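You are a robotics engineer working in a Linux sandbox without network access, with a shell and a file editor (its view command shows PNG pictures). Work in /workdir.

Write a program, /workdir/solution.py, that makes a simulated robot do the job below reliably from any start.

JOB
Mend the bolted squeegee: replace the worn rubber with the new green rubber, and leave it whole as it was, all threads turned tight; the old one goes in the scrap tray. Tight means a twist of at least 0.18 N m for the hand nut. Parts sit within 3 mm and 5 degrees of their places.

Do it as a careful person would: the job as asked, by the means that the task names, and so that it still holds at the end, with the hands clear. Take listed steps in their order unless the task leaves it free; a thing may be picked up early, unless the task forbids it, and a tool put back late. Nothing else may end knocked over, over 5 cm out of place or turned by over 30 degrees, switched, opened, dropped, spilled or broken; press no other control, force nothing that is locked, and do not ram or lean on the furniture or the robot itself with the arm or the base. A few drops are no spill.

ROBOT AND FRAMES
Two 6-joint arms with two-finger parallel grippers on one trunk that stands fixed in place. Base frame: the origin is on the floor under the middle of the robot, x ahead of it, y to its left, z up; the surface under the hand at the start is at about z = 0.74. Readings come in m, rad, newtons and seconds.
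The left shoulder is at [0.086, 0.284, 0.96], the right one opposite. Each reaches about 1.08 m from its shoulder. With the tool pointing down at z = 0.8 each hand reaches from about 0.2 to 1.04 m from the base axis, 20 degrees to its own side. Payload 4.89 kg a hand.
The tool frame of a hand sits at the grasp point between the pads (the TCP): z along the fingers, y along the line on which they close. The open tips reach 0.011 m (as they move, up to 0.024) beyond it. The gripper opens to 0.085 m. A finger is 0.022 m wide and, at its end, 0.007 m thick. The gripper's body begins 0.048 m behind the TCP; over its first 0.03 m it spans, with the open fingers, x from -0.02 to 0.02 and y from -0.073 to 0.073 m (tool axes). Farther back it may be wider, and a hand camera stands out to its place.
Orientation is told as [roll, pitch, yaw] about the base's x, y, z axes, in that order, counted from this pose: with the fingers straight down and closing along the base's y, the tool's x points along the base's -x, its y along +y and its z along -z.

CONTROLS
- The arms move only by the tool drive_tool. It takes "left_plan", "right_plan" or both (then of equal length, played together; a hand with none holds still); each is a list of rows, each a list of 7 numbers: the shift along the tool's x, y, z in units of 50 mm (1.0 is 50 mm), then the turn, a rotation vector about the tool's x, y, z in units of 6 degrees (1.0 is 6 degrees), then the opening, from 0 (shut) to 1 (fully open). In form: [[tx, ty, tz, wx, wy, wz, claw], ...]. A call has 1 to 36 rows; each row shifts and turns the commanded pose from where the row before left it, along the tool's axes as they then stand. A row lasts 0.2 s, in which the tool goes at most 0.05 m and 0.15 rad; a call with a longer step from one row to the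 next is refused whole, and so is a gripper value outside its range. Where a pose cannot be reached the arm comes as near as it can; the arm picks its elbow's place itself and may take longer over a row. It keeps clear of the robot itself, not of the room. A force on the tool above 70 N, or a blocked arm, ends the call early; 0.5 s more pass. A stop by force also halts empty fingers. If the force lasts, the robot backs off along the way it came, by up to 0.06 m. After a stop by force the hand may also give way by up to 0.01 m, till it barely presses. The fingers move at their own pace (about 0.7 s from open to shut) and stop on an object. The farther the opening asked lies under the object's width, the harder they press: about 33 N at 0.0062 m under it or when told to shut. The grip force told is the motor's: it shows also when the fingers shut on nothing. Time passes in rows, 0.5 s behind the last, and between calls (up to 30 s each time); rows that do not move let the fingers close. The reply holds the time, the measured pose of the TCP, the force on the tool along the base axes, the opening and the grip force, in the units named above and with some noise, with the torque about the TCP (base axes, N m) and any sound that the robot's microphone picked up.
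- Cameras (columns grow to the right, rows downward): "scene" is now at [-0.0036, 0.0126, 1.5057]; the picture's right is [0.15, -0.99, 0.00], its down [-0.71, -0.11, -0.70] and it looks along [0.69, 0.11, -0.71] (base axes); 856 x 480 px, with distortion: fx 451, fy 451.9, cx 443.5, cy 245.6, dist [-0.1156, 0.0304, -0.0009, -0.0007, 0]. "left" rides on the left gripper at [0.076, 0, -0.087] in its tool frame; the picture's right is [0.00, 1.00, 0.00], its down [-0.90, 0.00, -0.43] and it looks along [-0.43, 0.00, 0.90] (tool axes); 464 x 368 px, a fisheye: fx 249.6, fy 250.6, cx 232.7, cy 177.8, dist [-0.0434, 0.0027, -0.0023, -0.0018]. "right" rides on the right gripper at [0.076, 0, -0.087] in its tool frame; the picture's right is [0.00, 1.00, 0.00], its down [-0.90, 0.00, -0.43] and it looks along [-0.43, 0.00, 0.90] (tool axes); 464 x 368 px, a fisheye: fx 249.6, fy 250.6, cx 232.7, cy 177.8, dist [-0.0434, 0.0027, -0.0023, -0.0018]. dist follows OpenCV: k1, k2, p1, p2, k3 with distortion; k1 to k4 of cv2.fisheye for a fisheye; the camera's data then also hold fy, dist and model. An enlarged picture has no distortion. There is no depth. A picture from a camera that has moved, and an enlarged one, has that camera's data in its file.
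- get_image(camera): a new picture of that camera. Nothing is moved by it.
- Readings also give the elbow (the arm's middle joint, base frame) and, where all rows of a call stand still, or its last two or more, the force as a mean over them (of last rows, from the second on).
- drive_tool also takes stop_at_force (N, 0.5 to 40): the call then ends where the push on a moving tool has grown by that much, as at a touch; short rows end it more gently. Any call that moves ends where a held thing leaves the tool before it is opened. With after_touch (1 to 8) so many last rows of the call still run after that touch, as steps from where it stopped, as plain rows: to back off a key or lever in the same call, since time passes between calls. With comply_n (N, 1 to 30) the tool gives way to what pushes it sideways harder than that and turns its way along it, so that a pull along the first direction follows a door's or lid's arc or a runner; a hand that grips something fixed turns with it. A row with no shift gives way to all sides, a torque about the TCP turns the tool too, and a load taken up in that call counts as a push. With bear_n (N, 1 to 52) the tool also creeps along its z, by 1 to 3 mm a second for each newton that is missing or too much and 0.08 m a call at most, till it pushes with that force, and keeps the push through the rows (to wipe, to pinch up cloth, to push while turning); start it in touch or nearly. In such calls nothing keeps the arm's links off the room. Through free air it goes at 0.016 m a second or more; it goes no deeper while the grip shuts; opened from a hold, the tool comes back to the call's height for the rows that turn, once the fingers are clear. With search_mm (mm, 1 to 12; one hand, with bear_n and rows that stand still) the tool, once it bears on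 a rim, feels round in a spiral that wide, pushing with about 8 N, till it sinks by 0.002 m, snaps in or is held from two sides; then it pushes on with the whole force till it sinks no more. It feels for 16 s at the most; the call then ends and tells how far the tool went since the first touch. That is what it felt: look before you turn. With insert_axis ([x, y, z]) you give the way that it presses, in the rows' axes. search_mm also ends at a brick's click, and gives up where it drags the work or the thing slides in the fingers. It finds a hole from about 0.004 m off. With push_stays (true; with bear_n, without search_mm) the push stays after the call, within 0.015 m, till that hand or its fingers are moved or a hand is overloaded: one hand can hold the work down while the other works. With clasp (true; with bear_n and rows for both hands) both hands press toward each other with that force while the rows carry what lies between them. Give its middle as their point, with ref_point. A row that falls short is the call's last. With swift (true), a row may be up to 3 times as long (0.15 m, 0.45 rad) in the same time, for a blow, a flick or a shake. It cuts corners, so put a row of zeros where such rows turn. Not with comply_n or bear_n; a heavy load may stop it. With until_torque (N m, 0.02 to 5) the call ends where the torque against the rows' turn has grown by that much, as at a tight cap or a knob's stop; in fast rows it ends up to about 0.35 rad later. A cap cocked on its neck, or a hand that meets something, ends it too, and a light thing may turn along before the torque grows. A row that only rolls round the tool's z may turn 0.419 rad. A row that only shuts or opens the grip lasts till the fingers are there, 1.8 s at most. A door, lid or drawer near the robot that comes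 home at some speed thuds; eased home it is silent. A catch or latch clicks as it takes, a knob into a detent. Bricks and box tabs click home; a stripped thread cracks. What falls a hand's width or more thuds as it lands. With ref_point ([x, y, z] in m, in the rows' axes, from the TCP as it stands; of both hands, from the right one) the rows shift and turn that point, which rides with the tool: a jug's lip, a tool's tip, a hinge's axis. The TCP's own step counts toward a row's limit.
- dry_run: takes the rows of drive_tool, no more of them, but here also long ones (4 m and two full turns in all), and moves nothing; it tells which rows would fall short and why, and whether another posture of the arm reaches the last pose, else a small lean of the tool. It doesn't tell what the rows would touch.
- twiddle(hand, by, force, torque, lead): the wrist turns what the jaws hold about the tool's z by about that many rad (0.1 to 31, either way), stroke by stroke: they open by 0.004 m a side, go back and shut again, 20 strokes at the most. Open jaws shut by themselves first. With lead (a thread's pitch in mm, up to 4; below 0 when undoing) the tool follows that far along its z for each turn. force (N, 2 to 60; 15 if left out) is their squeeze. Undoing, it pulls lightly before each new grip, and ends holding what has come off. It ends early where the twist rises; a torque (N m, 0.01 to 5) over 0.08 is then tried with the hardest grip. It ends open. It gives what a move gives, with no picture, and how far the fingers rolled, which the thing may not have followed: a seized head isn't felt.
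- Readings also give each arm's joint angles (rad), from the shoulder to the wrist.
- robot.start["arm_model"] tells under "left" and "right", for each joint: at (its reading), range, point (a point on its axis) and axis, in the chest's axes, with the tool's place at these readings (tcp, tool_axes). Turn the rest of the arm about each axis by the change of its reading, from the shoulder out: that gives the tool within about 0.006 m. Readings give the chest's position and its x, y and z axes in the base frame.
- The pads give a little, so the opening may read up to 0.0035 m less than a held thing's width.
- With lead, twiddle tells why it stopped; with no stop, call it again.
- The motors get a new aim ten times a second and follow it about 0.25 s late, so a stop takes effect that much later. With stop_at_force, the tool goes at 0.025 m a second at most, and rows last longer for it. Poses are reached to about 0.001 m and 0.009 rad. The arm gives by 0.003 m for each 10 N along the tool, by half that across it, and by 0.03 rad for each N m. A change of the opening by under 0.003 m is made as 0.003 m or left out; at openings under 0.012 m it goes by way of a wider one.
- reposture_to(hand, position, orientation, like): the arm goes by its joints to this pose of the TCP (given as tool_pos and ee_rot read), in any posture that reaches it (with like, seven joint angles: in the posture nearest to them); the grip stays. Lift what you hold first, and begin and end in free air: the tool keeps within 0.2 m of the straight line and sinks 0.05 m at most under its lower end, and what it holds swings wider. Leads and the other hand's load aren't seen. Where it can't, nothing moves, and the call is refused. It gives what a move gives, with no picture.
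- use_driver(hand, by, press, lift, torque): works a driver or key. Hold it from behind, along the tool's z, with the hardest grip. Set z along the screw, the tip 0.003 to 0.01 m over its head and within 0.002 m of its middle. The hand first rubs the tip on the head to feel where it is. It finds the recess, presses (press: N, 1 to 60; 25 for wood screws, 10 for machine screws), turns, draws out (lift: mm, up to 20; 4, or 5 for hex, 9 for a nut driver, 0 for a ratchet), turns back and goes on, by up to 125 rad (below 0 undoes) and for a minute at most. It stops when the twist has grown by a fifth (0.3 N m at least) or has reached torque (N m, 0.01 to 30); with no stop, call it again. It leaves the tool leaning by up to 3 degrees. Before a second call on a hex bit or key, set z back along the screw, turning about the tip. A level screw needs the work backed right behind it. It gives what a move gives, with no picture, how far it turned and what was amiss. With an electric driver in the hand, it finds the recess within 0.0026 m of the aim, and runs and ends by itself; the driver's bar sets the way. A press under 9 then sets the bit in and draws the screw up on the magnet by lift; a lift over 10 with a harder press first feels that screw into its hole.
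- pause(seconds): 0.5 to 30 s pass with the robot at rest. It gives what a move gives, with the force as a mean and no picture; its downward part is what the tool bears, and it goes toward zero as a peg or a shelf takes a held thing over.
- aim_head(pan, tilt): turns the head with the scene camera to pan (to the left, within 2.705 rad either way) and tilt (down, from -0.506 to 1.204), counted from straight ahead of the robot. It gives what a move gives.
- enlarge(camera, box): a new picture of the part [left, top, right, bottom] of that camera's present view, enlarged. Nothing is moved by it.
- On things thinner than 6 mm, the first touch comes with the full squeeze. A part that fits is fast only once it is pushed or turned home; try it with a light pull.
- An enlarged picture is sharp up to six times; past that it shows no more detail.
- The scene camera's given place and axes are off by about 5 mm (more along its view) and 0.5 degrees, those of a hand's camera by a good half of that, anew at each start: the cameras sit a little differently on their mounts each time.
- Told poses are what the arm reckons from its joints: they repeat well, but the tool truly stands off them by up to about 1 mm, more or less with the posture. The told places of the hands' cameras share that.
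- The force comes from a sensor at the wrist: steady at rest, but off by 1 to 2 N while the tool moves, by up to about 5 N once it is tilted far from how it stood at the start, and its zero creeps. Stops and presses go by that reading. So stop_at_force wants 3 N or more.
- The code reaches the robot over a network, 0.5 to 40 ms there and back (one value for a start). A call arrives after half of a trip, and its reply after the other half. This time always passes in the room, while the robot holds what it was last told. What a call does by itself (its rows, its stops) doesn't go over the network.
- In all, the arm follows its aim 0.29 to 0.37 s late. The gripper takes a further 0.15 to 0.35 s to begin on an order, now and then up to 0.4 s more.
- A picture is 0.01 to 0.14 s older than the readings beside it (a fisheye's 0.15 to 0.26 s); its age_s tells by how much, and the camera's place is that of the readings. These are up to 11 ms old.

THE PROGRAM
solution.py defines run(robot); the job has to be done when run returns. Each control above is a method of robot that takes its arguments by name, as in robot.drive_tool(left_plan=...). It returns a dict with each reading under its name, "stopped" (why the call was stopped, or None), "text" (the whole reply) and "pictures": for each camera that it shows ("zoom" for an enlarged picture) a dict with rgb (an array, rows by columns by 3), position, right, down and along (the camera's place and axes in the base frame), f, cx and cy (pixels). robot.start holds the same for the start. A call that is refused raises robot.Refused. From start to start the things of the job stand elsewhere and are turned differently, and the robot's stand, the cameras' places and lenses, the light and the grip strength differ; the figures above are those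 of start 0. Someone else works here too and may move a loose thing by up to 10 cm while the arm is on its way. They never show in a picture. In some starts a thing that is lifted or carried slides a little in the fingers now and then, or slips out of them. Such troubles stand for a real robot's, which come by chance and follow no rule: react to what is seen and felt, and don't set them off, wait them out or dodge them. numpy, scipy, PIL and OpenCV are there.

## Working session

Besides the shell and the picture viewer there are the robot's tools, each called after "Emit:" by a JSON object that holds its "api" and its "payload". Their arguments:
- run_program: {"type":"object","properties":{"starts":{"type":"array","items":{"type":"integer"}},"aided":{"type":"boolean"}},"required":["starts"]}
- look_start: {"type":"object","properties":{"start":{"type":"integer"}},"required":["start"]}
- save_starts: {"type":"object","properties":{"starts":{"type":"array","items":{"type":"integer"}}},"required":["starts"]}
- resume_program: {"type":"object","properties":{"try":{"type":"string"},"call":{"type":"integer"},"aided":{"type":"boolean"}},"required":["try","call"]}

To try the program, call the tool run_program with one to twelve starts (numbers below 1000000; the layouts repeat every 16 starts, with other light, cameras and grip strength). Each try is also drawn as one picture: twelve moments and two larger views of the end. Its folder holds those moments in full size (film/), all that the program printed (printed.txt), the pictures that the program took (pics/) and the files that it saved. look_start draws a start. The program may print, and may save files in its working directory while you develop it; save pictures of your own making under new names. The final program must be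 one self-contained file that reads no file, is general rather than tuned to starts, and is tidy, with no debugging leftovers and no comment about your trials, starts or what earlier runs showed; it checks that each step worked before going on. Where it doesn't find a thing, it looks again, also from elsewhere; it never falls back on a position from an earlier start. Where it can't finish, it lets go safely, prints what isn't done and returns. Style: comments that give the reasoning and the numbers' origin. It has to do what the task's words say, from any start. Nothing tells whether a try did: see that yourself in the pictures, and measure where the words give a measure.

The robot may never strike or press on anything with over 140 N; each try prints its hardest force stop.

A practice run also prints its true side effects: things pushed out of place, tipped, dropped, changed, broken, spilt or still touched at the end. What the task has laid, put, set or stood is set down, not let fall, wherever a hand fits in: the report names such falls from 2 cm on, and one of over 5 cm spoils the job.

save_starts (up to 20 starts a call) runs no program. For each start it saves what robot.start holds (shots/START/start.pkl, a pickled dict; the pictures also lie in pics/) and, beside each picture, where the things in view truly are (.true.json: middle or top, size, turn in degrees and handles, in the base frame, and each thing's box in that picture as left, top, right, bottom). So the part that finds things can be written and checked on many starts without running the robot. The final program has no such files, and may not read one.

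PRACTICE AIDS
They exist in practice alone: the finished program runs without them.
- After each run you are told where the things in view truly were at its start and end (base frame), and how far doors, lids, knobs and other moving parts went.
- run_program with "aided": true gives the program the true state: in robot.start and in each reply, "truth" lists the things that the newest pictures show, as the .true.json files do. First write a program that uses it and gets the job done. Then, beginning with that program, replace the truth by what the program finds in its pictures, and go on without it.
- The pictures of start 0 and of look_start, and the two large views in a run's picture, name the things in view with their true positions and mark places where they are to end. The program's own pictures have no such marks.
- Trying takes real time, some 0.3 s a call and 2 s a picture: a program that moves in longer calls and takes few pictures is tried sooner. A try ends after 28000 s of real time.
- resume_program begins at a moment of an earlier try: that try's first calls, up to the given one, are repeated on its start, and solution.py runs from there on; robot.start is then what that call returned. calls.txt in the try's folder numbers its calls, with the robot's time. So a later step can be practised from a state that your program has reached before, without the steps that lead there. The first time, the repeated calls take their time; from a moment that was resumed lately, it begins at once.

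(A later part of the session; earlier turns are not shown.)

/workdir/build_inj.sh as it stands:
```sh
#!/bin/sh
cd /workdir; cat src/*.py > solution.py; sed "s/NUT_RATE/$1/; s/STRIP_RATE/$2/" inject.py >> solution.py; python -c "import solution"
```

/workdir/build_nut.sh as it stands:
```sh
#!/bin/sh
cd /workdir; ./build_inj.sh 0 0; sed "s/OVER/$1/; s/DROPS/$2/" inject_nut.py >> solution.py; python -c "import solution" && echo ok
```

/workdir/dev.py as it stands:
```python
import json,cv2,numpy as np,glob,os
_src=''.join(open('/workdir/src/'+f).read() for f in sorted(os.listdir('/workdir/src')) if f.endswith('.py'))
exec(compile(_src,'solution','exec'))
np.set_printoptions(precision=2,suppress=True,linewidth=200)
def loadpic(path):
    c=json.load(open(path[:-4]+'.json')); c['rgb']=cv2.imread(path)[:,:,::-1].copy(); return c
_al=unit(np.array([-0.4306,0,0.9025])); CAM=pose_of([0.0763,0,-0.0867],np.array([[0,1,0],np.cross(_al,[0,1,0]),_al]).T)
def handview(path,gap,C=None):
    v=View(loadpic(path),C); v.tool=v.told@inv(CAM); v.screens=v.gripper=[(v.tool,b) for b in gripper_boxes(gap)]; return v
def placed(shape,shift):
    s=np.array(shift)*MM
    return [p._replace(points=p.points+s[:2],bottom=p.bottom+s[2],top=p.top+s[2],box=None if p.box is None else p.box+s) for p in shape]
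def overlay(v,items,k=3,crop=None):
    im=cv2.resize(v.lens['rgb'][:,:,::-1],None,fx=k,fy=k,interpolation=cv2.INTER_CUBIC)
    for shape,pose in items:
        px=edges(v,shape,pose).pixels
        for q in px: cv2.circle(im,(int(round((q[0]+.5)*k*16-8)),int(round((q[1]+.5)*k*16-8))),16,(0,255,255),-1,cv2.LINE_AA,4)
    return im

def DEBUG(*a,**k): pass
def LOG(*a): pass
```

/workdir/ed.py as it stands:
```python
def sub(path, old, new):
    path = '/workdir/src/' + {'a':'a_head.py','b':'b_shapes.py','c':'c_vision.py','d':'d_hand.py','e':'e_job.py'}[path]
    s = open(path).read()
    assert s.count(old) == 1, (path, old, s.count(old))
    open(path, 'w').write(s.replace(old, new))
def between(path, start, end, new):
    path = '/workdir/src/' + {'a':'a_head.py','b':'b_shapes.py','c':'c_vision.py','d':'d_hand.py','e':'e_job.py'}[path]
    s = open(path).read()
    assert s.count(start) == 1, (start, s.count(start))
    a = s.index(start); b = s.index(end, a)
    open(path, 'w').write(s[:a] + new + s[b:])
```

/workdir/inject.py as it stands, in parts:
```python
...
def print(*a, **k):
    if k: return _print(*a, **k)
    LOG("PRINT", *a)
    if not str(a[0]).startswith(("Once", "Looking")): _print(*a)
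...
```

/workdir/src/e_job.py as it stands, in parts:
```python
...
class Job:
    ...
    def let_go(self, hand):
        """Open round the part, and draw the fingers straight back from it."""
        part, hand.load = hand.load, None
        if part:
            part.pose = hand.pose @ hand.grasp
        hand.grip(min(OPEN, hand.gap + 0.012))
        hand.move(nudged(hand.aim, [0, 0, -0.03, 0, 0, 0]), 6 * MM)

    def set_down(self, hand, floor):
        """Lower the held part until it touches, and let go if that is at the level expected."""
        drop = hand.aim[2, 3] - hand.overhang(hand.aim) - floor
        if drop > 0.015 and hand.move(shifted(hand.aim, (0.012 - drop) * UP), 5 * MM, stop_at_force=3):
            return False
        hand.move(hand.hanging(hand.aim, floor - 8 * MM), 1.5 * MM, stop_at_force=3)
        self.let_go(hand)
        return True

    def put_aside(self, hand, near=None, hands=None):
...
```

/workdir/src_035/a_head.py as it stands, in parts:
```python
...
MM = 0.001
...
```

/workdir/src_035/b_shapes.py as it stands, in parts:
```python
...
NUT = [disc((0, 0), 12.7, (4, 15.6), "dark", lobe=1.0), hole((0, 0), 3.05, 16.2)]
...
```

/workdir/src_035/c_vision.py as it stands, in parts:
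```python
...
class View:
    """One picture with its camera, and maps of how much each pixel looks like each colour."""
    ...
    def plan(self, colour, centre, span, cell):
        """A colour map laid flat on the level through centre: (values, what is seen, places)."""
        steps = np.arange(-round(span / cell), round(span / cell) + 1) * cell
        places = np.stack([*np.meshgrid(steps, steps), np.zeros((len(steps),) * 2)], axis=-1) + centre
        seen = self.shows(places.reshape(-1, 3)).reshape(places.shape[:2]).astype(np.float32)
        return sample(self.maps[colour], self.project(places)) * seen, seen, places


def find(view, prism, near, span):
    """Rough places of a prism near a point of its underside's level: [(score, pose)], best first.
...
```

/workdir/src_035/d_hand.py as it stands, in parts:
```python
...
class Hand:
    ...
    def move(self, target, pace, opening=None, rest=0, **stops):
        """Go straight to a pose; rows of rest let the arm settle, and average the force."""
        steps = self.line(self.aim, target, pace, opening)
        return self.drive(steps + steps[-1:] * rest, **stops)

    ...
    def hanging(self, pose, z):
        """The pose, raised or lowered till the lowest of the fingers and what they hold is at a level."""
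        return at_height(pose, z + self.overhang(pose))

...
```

```bash
cd /workdir && cat > shownut.sh <<'EOF'
#!/bin/sh
grep -hE "^==|^SEEN \?|^LOST|PRINT" $1/debug.txt | grep -vE "Once more|Turning|INJ|mended" | sed 's/ stopped in row.*//; s/  */ /g; s/hand nut 1/nut/; s/the fingers//; s/SEEN ? //; s/PRINT //; s/True/T/; s/False/F/; s/[][(),]//g; s/tip \([0-9.]*\) \([0-9.]*\).*/tip \1 \2/; s/Looking for the nut./search/; s/^== drop \([0-9]*\).*/\n\1:/; s/^LOST \(.*\) [0-9.]* [0-9.-]* *[0-9.-]* *[0-9.]* *$/LOST \1/' | sed -n '3,$p' | tr '\n' '|' | sed 's/||/\n/g' | cut -c1-600; echo
EOF
chmod +x shownut.sh; for s in 0 1 12; do echo "--- $s"; ./shownut.sh runs/038_start$s; done
```

```text
--- 0
|0:|T 87 -166 8 0
1:|F 51 -174 13 90| tip 1.6 0.0253|F 58 -172 8 180| tip 1.6 0.0259|F 54 -176 13 90| tip 1.6 0.0256|T 50 -174 8 0
2:|F 112 -233 8 180|search|F 112 -233 8 180|search|F 112 -233 8 180|search|T 112 -233 8 180| tip 1.6 0.0256|T 51 -179 13 90| tip 1.6 0.0256|T 53 -172 8 0
3:|T 14 -116 13 90| tip 1.6 0.016| tip 0.0 0.0259|F | tip 1.6 0.0259|T 58 -169 13 90| tip 1.6 0.0256|T 58 -169 8 0
4:|F 196 -42 8 180|search|T 196 -42 8 180| tip 1.6 0.0259|T 193 -37 13 90| tip 1.6 0.0256|T 194 -34 8 0
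5:|F 141 -243 8 180|search|F 141 -243 8 180| tip 1.6 0.0264|T 70 -170 13 90| tip 1.6 0.0264|T 67 -162 8 0|

--- 1
|0:|T -53 -187 8 0
1:|F 91 -148 8 180|search|F 91 -148 8 180| tip 1.6 0.0265|T 111 -319 13 90| tip 1.6 0.0255|T 107 -317 8 0
2:|F -430 -86 13 90|search|F -430 -86 13 90|search|F -430 -86 13 90|search|Stopped: cannot find the nut.|Not done: drop 2; drop 3; drop 4; drop 5.|

--- 12
|0:|T -175 -78 8 0
1:|F |search|F | tip 1.6 0.0| tip 0.0 0.0258|T -275 -97 13 90| tip 1.6 0.016| tip 0.0 0.0265|T -279 -95 8 0
2:|F -174 -123 8 180|search|F -174 -123 8 180| tip 1.6 0.0258|T -231 -161 13 90| tip 1.6 0.0255|T -225 -156 8 0|Stop! 430.6|LOST the nut slipped out of  430.6 0.66|F -273 -105 8 180|search|F -273 -105 8 180| tip 1.6 0.0255|T -268 -105 13 90| tip 1.6 0.0255|T -268 -102 8 0
3:|T -178 -115 13 90| tip 1.6 0.016| tip 0.0 0.0258|F | tip 1.6 0.0258|T -226 -163 13 90| tip 1.6 0.0255|T -221 -164 8 0
4:|F |search|F | tip 1.6 0.0255|T -202 -191 13 90| tip 1.6 0.0255|T -200 -191 8 0
5:|T -95 -147 13 90| tip 1.6 0.016| tip 0.0 0.0255|F | tip 1.6 0.0255|F -183 -217 13 90| tip 1.6 0.0255|T -182 -212 8 0|
```

```bash
cd /workdir && ls runs/038_start1/pics | grep scene.png | tr '\n' ' '; cat > t25.py <<'EOF'
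from dev import *
ps=sorted(glob.glob('runs/038_start1/pics/*_scene.png'),key=lambda p:int(os.path.basename(p).split('_')[0]))
ps=[p for p in ps if not p.endswith('000_scene.png')]
v=View(loadpic(ps[0])); wood,_,places=v.plan('wood',np.array([.75,.1,.74]),.6,.01); bare=cv2.medianBlur((wood>.5).astype(np.uint8),3)
for p in ps[1:]:
    v=View(loadpic(p))
    for span in (0.3,0.45,0.6):
        f=find(v,NUT[0],np.array([.75,.25,.74]),span)
        print(os.path.basename(p),span,[(round(float(s),2),np.round(q[:2,3],2).tolist(),int(norm(places[bare>0]-q[:3,3],axis=1).min()*1000)) for s,q in f])
cv2.imwrite('tmp/m.png',np.hstack([cv2.imread(ps[1]),cv2.resize(cv2.cvtColor(bare*255,cv2.COLOR_GRAY2BGR),(480,480),interpolation=0)]))
EOF
python t25.py | cut -c1-200
```

```text
000_scene.png 006_scene.png 219_scene.png 221_scene.png 223_scene.png 219_scene.png 0.3 [(0.67, [0.9, 0.24], 52), (0.66, [0.89, 0.16], 48)]
219_scene.png 0.45 [(0.67, [0.9, 0.24], 52), (0.66, [0.89, 0.16], 48), (0.4, [0.74, 0.69], 13), (0.34, [0.46, 0.54], 21), (0.32, [0.46, 0.51], 21)]
219_scene.png 0.6 [(0.67, [0.9, 0.24], 52), (0.67, [1.29, 0.37], 146), (0.66, [0.89, 0.16], 48), (0.46, [0.81, 0.78], 81), (0.46, [0.39, 0.7], 17)]
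221_scene.png 0.3 [(0.65, [0.89, 0.15], 44), (0.6, [0.9, 0.23], 55)]
221_scene.png 0.45 [(0.65, [0.89, 0.15], 44), (0.6, [0.9, 0.23], 55), (0.4, [0.75, 0.68], 3), (0.36, [0.78, 0.7], 2), (0.34, [0.46, 0.45], 3)]
221_scene.png 0.6 [(0.68, [1.3, 0.36], 156), (0.66, [0.16, 0.34], 164), (0.65, [0.89, 0.15], 44), (0.6, [0.9, 0.23], 55), (0.44, [0.82, 0.76], 61)]
223_scene.png 0.3 [(0.68, [0.88, 0.16], 51), (0.68, [0.9, 0.24], 48)]
223_scene.png 0.45 [(0.68, [0.88, 0.16], 51), (0.68, [0.9, 0.24], 48), (0.39, [0.38, 0.46], 51), (0.38, [0.84, 0.67], 2), (0.34, [0.46, 0.53], 21)]
223_scene.png 0.6 [(0.68, [1.29, 0.38], 139), (0.68, [0.88, 0.16], 51), (0.68, [0.9, 0.24], 48), (0.49, [0.8, 0.8], 103), (0.46, [0.74, 0.71], 17)]
```

View /workdir/tmp/m.png

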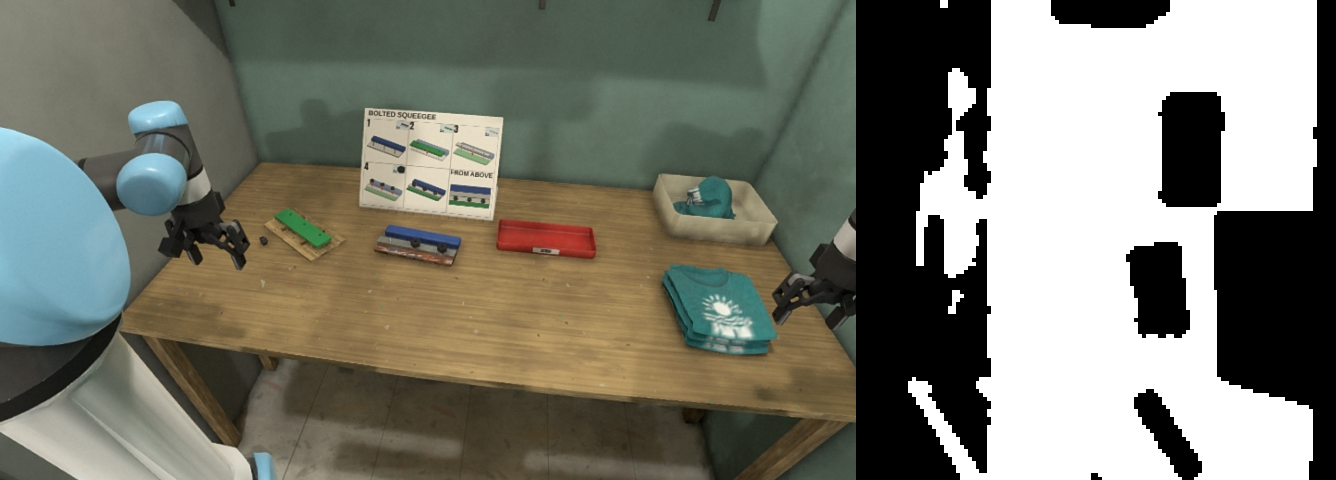

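```bash
cd /workdir && python - <<'EOF'
from ed import *
sub('e', '''        hand.move(hand.hanging(hand.aim, floor - 8 * MM), 1.5 * MM, stop_at_force=3)
        self.let_go(hand)
        return True
''', '''        touched = hand.move(hand.hanging(hand.aim, floor - 0.015), 1.5 * MM, stop_at_force=3)
        if touched:
            self.let_go(hand)
        return touched
''')
EOF
./build_nut.sh 1 8
```

```text
ok
```

Emit:
{"api": "run_program", "payload": {"starts": [0,1,12,6], "aided": true}}

```text
start 0: the program ran to its end; ended at 793 s after 436 calls; force stops 0; side effects: none; picture: runs/039_start0/film.png
truly, at the start (base frame, m): squeegee handle middle [0.73, 0.096, 0.758], turned -135.0 degrees; green rubber middle [0.863, 0.429, 0.765], turned -108.0 degrees; clamp bar middle [0.71, 0.116, 0.76], turned -135.0 degrees; hand nut middle [0.762, 0.169, 0.773], turned -135.0 degrees; hand nut middle [0.71, 0.116, 0.773], turned -135.0 degrees; hand nut middle [0.657, 0.063, 0.773], turned -135.0 degrees; worn rubber middle [0.702, 0.124, 0.751], turned -135.0 degrees; scrap tray top [0.841, -0.184, 0.744], turned -84.0 degrees; scrap tray middle [0.841, -0.184, 0.755], turned -84.0 degrees; folded teal t-shirt middle [0.655, -0.579, 0.792], turned -90.0 degrees; folded teal t-shirt middle [0.662, -0.573, 0.771], turned -89.0 degrees; folded teal t-shirt middle [0.654, -0.581, 0.75], turned -91.0 degrees; spares board middle [0.863, 0.429, 0.75], turned -108.0 degrees
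truly, at the end (base frame, m): squeegee handle middle [0.73, 0.096, 0.758], turned -134.0 degrees; green rubber middle [0.863, 0.429, 0.765], turned -108.0 degrees; clamp bar middle [0.709, 0.116, 0.76], turned -134.0 degrees; hand nut middle [0.737, 0.103, 0.76], turned 49.0 degrees; hand nut middle [0.709, 0.116, 0.773], turned -134.0 degrees; hand nut middle [0.657, 0.062, 0.773], turned -134.0 degrees; worn rubber middle [0.701, 0.123, 0.751], turned -134.0 degrees; scrap tray top [0.841, -0.184, 0.744], turned -84.0 degrees; folded teal t-shirt middle [0.655, -0.579, 0.792], turned -90.0 degrees; folded teal t-shirt middle [0.662, -0.573, 0.771], turned -89.0 degrees; folded teal t-shirt middle [0.654, -0.581, 0.75], turned -91.0 degrees; spares board middle [0.863, 0.429, 0.75], turned -108.0 degrees
Turning over hand nut 1.
Turning over hand nut 1.
Turning over hand nut 1.
Turning over hand nut 1.
Turning over hand nut 1.
Turning over hand nut 1.
Stopped: cannot make out the hand nut 1.
Not done: drop 4; drop 5; drop 6; drop 7.

start 1: the program ran to its end; ended at 631 s after 347 calls; force stops 0; side effects: none; picture: runs/039_start1/film.png
truly, at the start (base frame, m): squeegee handle middle [0.904, 0.218, 0.758], turned -98.0 degrees; green rubber middle [0.911, 0.569, 0.765], turned -123.0 degrees; clamp bar middle [0.876, 0.222, 0.76], turned -98.0 degrees; hand nut middle [0.886, 0.297, 0.773], turned -98.0 degrees; hand nut middle [0.876, 0.222, 0.773], turned -98.0 degrees; hand nut middle [0.866, 0.148, 0.773], turned -98.0 degrees; worn rubber middle [0.865, 0.224, 0.751], turned -98.0 degrees; scrap tray top [0.97, -0.127, 0.744], turned -90.0 degrees; spares board middle [0.911, 0.569, 0.75], turned -123.0 degrees; scrap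 tray middle [0.97, -0.127, 0.755], turned -90.0 degrees
truly, at the end (base frame, m): squeegee handle middle [0.907, 0.207, 0.758], turned -96.0 degrees; green rubber middle [0.911, 0.569, 0.765], turned -123.0 degrees; clamp bar middle [0.879, 0.21, 0.76], turned -96.0 degrees; hand nut middle [0.912, 0.282, 0.76], turned 83.0 degrees; hand nut middle [0.879, 0.21, 0.773], turned -96.0 degrees; hand nut middle [0.871, 0.136, 0.773], turned -96.0 degrees; worn rubber middle [0.868, 0.211, 0.751], turned -96.0 degrees; scrap tray top [0.97, -0.127, 0.744], turned -90.0 degrees; folded teal t-shirt middle [0.755, -0.529, 0.792], turned -90.0 degrees; folded teal t-shirt middle [0.762, -0.523, 0.771], turned -89.0 degrees; folded teal t-shirt middle [0.754, -0.531, 0.75], turned -91.0 degrees
Turning over hand nut 1.
Turning over hand nut 1.
Turning over hand nut 1.
Turning over hand nut 1.
Turning over hand nut 1.
Turning over hand nut 1.
Turning over hand nut 1.
Turning over hand nut 1.
Turning over hand nut 1.
Turning over hand nut 1.
Turning over hand nut 1.
Turning over hand nut 1.
Stopped: cannot make out the hand nut 1.
Not done: drop 2; drop 3; drop 4; drop 5; drop 6; drop 7.

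start 12: the program ran to its end; ended at 286 s after 163 calls; force stops 0; side effects: none; picture: runs/039_start12/film.png
truly, at the start (base frame, m): squeegee handle middle [0.842, 0.129, 0.758], turned -38.0 degrees; green rubber middle [0.891, 0.414, 0.765], turned -103.0 degrees; clamp bar middle [0.825, 0.106, 0.76], turned -38.0 degrees; hand nut middle [0.765, 0.152, 0.773], turned -38.0 degrees; hand nut middle [0.825, 0.106, 0.773], turned -38.0 degrees; hand nut middle [0.884, 0.06, 0.773], turned -38.0 degrees; worn rubber middle [0.818, 0.097, 0.751], turned -38.0 degrees; scrap tray top [0.9, -0.208, 0.744], turned -96.0 degrees; scrap tray middle [0.9, -0.208, 0.755], turned -96.0 degrees; spares board middle [0.891, 0.414, 0.75], turned -103.0 degrees
truly, at the end (base frame, m): squeegee handle middle [0.849, 0.135, 0.758], turned -42.0 degrees; green rubber middle [0.891, 0.414, 0.765], turned -103.0 degrees; clamp bar middle [0.83, 0.114, 0.76], turned -42.0 degrees; hand nut middle [0.505, 0.408, 0.753], turned 140.0 degrees; hand nut middle [0.83, 0.114, 0.773], turned -42.0 degrees; hand nut middle [0.886, 0.063, 0.773], turned -42.0 degrees; worn rubber middle [0.823, 0.106, 0.751], turned -42.0 degrees; scrap tray top [0.9, -0.208, 0.744], turned -96.0 degrees; folded teal t-shirt middle [0.655, -0.629, 0.792], turned -90.0 degrees; folded teal t-shirt middle [0.662, -0.623, 0.771], turned -89.0 degrees; folded teal t-shirt middle [0.654, -0.631, 0.75], turned -91.0 degrees
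Turning over hand nut 1.
Stopped: cannot find the hand nut 1.
Not done: drop 1; drop 2; drop 3; drop 4; drop 5; drop 6; drop 7.

start 6: the program ran to its end; ended at 1756 s after 1044 calls; force stops 0; side effects: none; picture: runs/039_start6/film.png
truly, at the start (base frame, m): squeegee handle middle [0.762, 0.251, 0.758], turned -109.0 degrees; green rubber middle [0.871, 0.565, 0.765], turned -78.0 degrees; clamp bar middle [0.735, 0.26, 0.76], turned -109.0 degrees; hand nut middle [0.759, 0.331, 0.773], turned -109.0 degrees; hand nut middle [0.735, 0.26, 0.773], turned -109.0 degrees; hand nut middle [0.711, 0.189, 0.773], turned -109.0 degrees; worn rubber middle [0.724, 0.263, 0.751], turned -109.0 degrees; scrap tray top [0.88, -0.066, 0.744], turned -71.0 degrees; spares board middle [0.871, 0.565, 0.75], turned -78.0 degrees
truly, at the end (base frame, m): squeegee handle middle [0.795, 0.257, 0.758], turned -124.0 degrees; green rubber middle [0.871, 0.565, 0.765], turned -78.0 degrees; clamp bar middle [0.772, 0.273, 0.76], turned -124.0 degrees; hand nut middle [0.841, 0.333, 0.759], turned 73.0 degrees; hand nut middle [0.772, 0.273, 0.773], turned -124.0 degrees; hand nut middle [0.729, 0.211, 0.773], turned -124.0 degrees; worn rubber middle [0.762, 0.279, 0.751], turned -124.0 degrees; scrap tray top [0.88, -0.066, 0.744], turned -71.0 degrees; folded teal t-shirt middle [0.705, -0.479, 0.792], turned -90.0 degrees; folded teal t-shirt middle [0.712, -0.473, 0.771], turned -89.0 degrees; folded teal t-shirt middle [0.704, -0.481, 0.75], turned -91.0 degrees; spares board middle [0.871, 0.565, 0.75], turned -78.0 degrees
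Turning over hand nut 1.
Turning over hand nut 1.
Turning over hand nut 1.
Turning over hand nut 1.
Turning over hand nut 1.
Turning over hand nut 1.
Turning over hand nut 1.
Turning over hand nut 1.
Turning over hand nut 1.
Turning over hand nut 1.
Turning over hand nut 1.
Turning over hand nut 1.
Turning over hand nut 1.
Turning over hand nut 1.
Turning over hand nut 1.
Turning over hand nut 1.
Stopped: cannot get the hand nut 1 to its place.
Not done: drop 6; drop 7.
```

```bash
cd /workdir; ls; wc -l src/*.py; cat build.sh; cat ed.py
```

```text
__pycache__
body.py
build.sh
build_inj.sh
build_nut.sh
dev.py
ed.py
inject.py
inject_bar.py
inject_nut.py
lib0.py
mont.py
pics
recheck.py
runs
shots
show.sh
shownut.sh
solution.py
src
src_019
src_021
src_029
src_033
src_035
start0
t1.py
t10.py
t11.py
t12.py
t13.py
t14.py
t15.py
t16.py
t17.py
t18.py
t19.py
t2.py
t20.py
t21.py
t22.py
t23.py
t24.py
t25.py
t3.py
t4.py
t5.py
t6.py
t7.py
t8.py
t9.py
tmp
vis.py
   91 src/a_head.py
   83 src/b_shapes.py
  254 src/c_vision.py
  185 src/d_hand.py
  850 src/e_job.py
   19 src/z_debug.py
 1482 total
#!/bin/bash
cd /workdir; cat src/*.py > solution.py; python -m py_compile solution.py && wc -l solution.py
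def sub(path, old, new):
    path = '/workdir/src/' + {'a':'a_head.py','b':'b_shapes.py','c':'c_vision.py','d':'d_hand.py','e':'e_job.py'}[path]
    s = open(path).read()
    assert s.count(old) == 1, (path, old, s.count(old))
    open(path, 'w').write(s.replace(old, new))
def between(path, start, end, new):
    path = '/workdir/src/' + {'a':'a_head.py','b':'b_shapes.py','c':'c_vision.py','d':'d_hand.py','e':'e_job.py'}[path]
    s = open(path).read()
    assert s.count(start) == 1, (start, s.count(start))
    a = s.index(start); b = s.index(end, a)
    open(path, 'w').write(s[:a] + new + s[b:])
```

```bash
cd /workdir; cat src/a_head.py src/b_shapes.py
```

```text
"""Mend the bolted squeegee.

Nuts off, clamp bar off, worn rubber into the scrap tray, green rubber on, bar on,
nuts on and tight.  The left hand does the work on the squeegee.  The tray lies
beyond its reach, so the right hand takes the worn rubber over from the table.

Every part is found by its colour and then measured by fitting its edges to the
hand camera's picture.  Lengths are in metres, angles in radians, and a pose is a
4 x 4 matrix in the base frame.
"""
import math
from collections import namedtuple

import cv2
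import numpy as np
from numpy.linalg import inv, norm
from scipy.spatial.transform import Rotation

MM = 0.001
UP = np.array([0.0, 0.0, 1.0])


class GiveUp(Exception):
    """The job cannot go on."""


class Lost(Exception):
    """The part is not in the fingers, or not as it should be: it has to be taken anew."""


# ---------------------------------------------------------------------------
# Poses
# ---------------------------------------------------------------------------

def pose_of(position=(0, 0, 0), axes=None):
    pose = np.eye(4)
    pose[:3, 3] = position
    if axes is not None:
        pose[:3, :3] = axes
    return pose


def turn(vector):
    return Rotation.from_rotvec(vector).as_matrix()


def turn_of(axes):
    return Rotation.from_matrix(axes).as_rotvec()


def level(position, yaw):
    return pose_of(position, turn(yaw * UP))


def nudged(pose, step):
    """The pose after a shift (step[:3]) and a turn (step[3:]) in its own axes."""
    return pose @ pose_of(step[:3], turn(step[3:]))


def shifted(pose, shift):
    return pose_of(pose[:3, 3] + shift, pose[:3, :3])


def at_height(pose, z):
    return shifted(pose, (z - pose[2, 3]) * UP)


def carried(pose, points):
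    return np.asarray(points) @ pose[:3, :3].T + pose[:3, 3]


def yaw_of(pose):
    return math.atan2(pose[1, 0], pose[0, 0])


def tilt_of(pose):
    return math.acos(min(1.0, abs(pose[2, 2])))


def wrap(angle):
    return (angle + math.pi) % (2 * math.pi) - math.pi


def unit(vectors):
    return vectors / np.maximum(norm(vectors, axis=-1, keepdims=True), 1e-12)


def ramp(values, low, high):
    return np.clip((values - low) / (high - low), 0, 1).astype(np.float32)


# ---------------------------------------------------------------------------
# Shapes
#
# A part is a list of upright prisms in its own frame: x along its length, y toward
# the squeegee's handle, z up from its underside.  Sizes (mm) were measured in close
# pictures of the parts.
# ---------------------------------------------------------------------------

# points, normals: the outline and its outward normals; sides: which edge a point is on;
# rounding: radius of the top and bottom edges; box: its bounds, to tell what it hides.
Prism = namedtuple("Prism", "points normals sides bottom top rounding colour box")


def block(x, y, z, colour, rounding=0.0, corner=1.5):
    """A box; the outline leaves out so much of each side at its corners."""
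    points, normals, sides = [], [], []
    spans, margin = (x, y), rounding + corner
    for side, (axis, end) in enumerate(((0, 0), (0, 1), (1, 0), (1, 1))):
        low, high = spans[1 - axis]
        for along in np.linspace(low + margin, high - margin, 60 if axis else 16):
            points.append((along, spans[1][end]) if axis else (spans[0][end], along))
            normals.append(np.eye(2)[axis] * (2 * end - 1))
            sides.append(side)
    return Prism(np.array(points) * MM, np.array(normals), np.array(sides), z[0] * MM, z[1] * MM,
                 rounding * MM, colour, np.array([x, y, z]).T * MM)


def disc(centre, radius, z, colour, lobe=0.0, count=60):
    """A round prism; with lobe, its radius swells and shrinks five times round."""
    angle = np.arange(count) * 2 * math.pi / count
    out = np.column_stack([np.cos(angle), np.sin(angle)])
    points = out * (radius + lobe * np.cos(5 * angle))[:, None]
    tangents = np.roll(points, -1, axis=0) - np.roll(points, 1, axis=0)
    box = [[centre[0] - radius - lobe, centre[1] - radius - lobe, z[0]],
           [centre[0] + radius + lobe, centre[1] + radius + lobe, z[1]]]
    return Prism((points + centre) * MM, unit(tangents[:, ::-1] * [1, -1]), np.arange(count) * 4 // count,
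                 z[0] * MM, z[1] * MM, 0.0, colour, np.array(box) * MM)


def hole(centre, radius, z):
    """The upper rim of a hole."""
    rim = disc(centre, radius, (z, z), "hole", count=24)
    return rim._replace(normals=-rim.normals, box=None)


STUDS = (-75.0, 0.0, 75.0)
STUD_TOP = 36 * MM
LENGTH = (-110, 110)
HANDLE = [block((-109.6, 109.6), (38.4, 73.6), (0, 21.2), "blue", rounding=3),
          block((-109.6, 109.6), (-17, 37.4), (0, 7), "grey")]
HANDLE[1].box[1, 1] = 42 * MM  # the plate hides the foot of the blue grip
BAR = [block(LENGTH, (-12, 12), (0, 10), "grey")] + [hole((x, 0), 3.6, 10) for x in STUDS]
STANDING_BAR = [block(LENGTH, (-5, 5), (0, 24), "grey")]  # the same on its narrow side
GREEN = [block(LENGTH, (-25, 25), (0, 8), "green")] + [hole((x, 11), 3.6, 8) for x in STUDS]
WORN = [block(LENGTH, (-22.5, 25), (0, 8), "brown")] + [hole((x, 11), 3.6, 8) for x in STUDS]
NUT = [disc((0, 0), 12.7, (4, 15.6), "dark", lobe=1.0), hole((0, 0), 3.05, 16.2)]
NUT[0].box[0, 2] = 0         # the knob stands on a narrower collar
TRAY = [block((-133, 133), (-54, 54), (0, 30), "red", corner=12)]
# The green rubber lies on a wooden board, 250 x 120, that looks like the table; with 25 mm to spare all round.
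SPARES_BOARD = np.array([[-150, -85, 0], [150, 85, 21]]) * MM

# The colour of a wall seen at a slant, by the colour of the top.  The glossy grip turns grey
# there; the walls of the steel and the nuts mirror the table, so that only their top edge shows.
WALLS = {"blue": "cool", "green": "green", "brown": "brown", "red": "red"}


def finger_reach(gap):
    """How far the tips reach beyond the TCP: they swing on links 57 mm long."""
    return -0.0328 + math.sqrt(0.057 ** 2 - (gap / 2 - 0.006) ** 2)


def gripper_boxes(gap):
    """Boxes in the tool frame that cover the fingers, their links and the body."""
    half, tip = gap / 2, finger_reach(gap)
    boxes = [np.array([[-0.02, -0.075, -0.12], [0.02, 0.075, -0.054]])]
    for side in ([1, 1, 1], [1, -1, 1]):
        for corners in ([[-0.011, half, tip - 0.04], [0.011, half + 0.01, tip]],
                        [[-0.012, half, -0.06], [0.012, half + 0.035, tip - 0.037]],
                        [[-0.019, 0.4 * half + 0.005, -0.06], [0.019, half + 0.01, tip - 0.052]]):
            boxes.append(np.sort(np.multiply(corners, side), axis=0))
    return boxes
```

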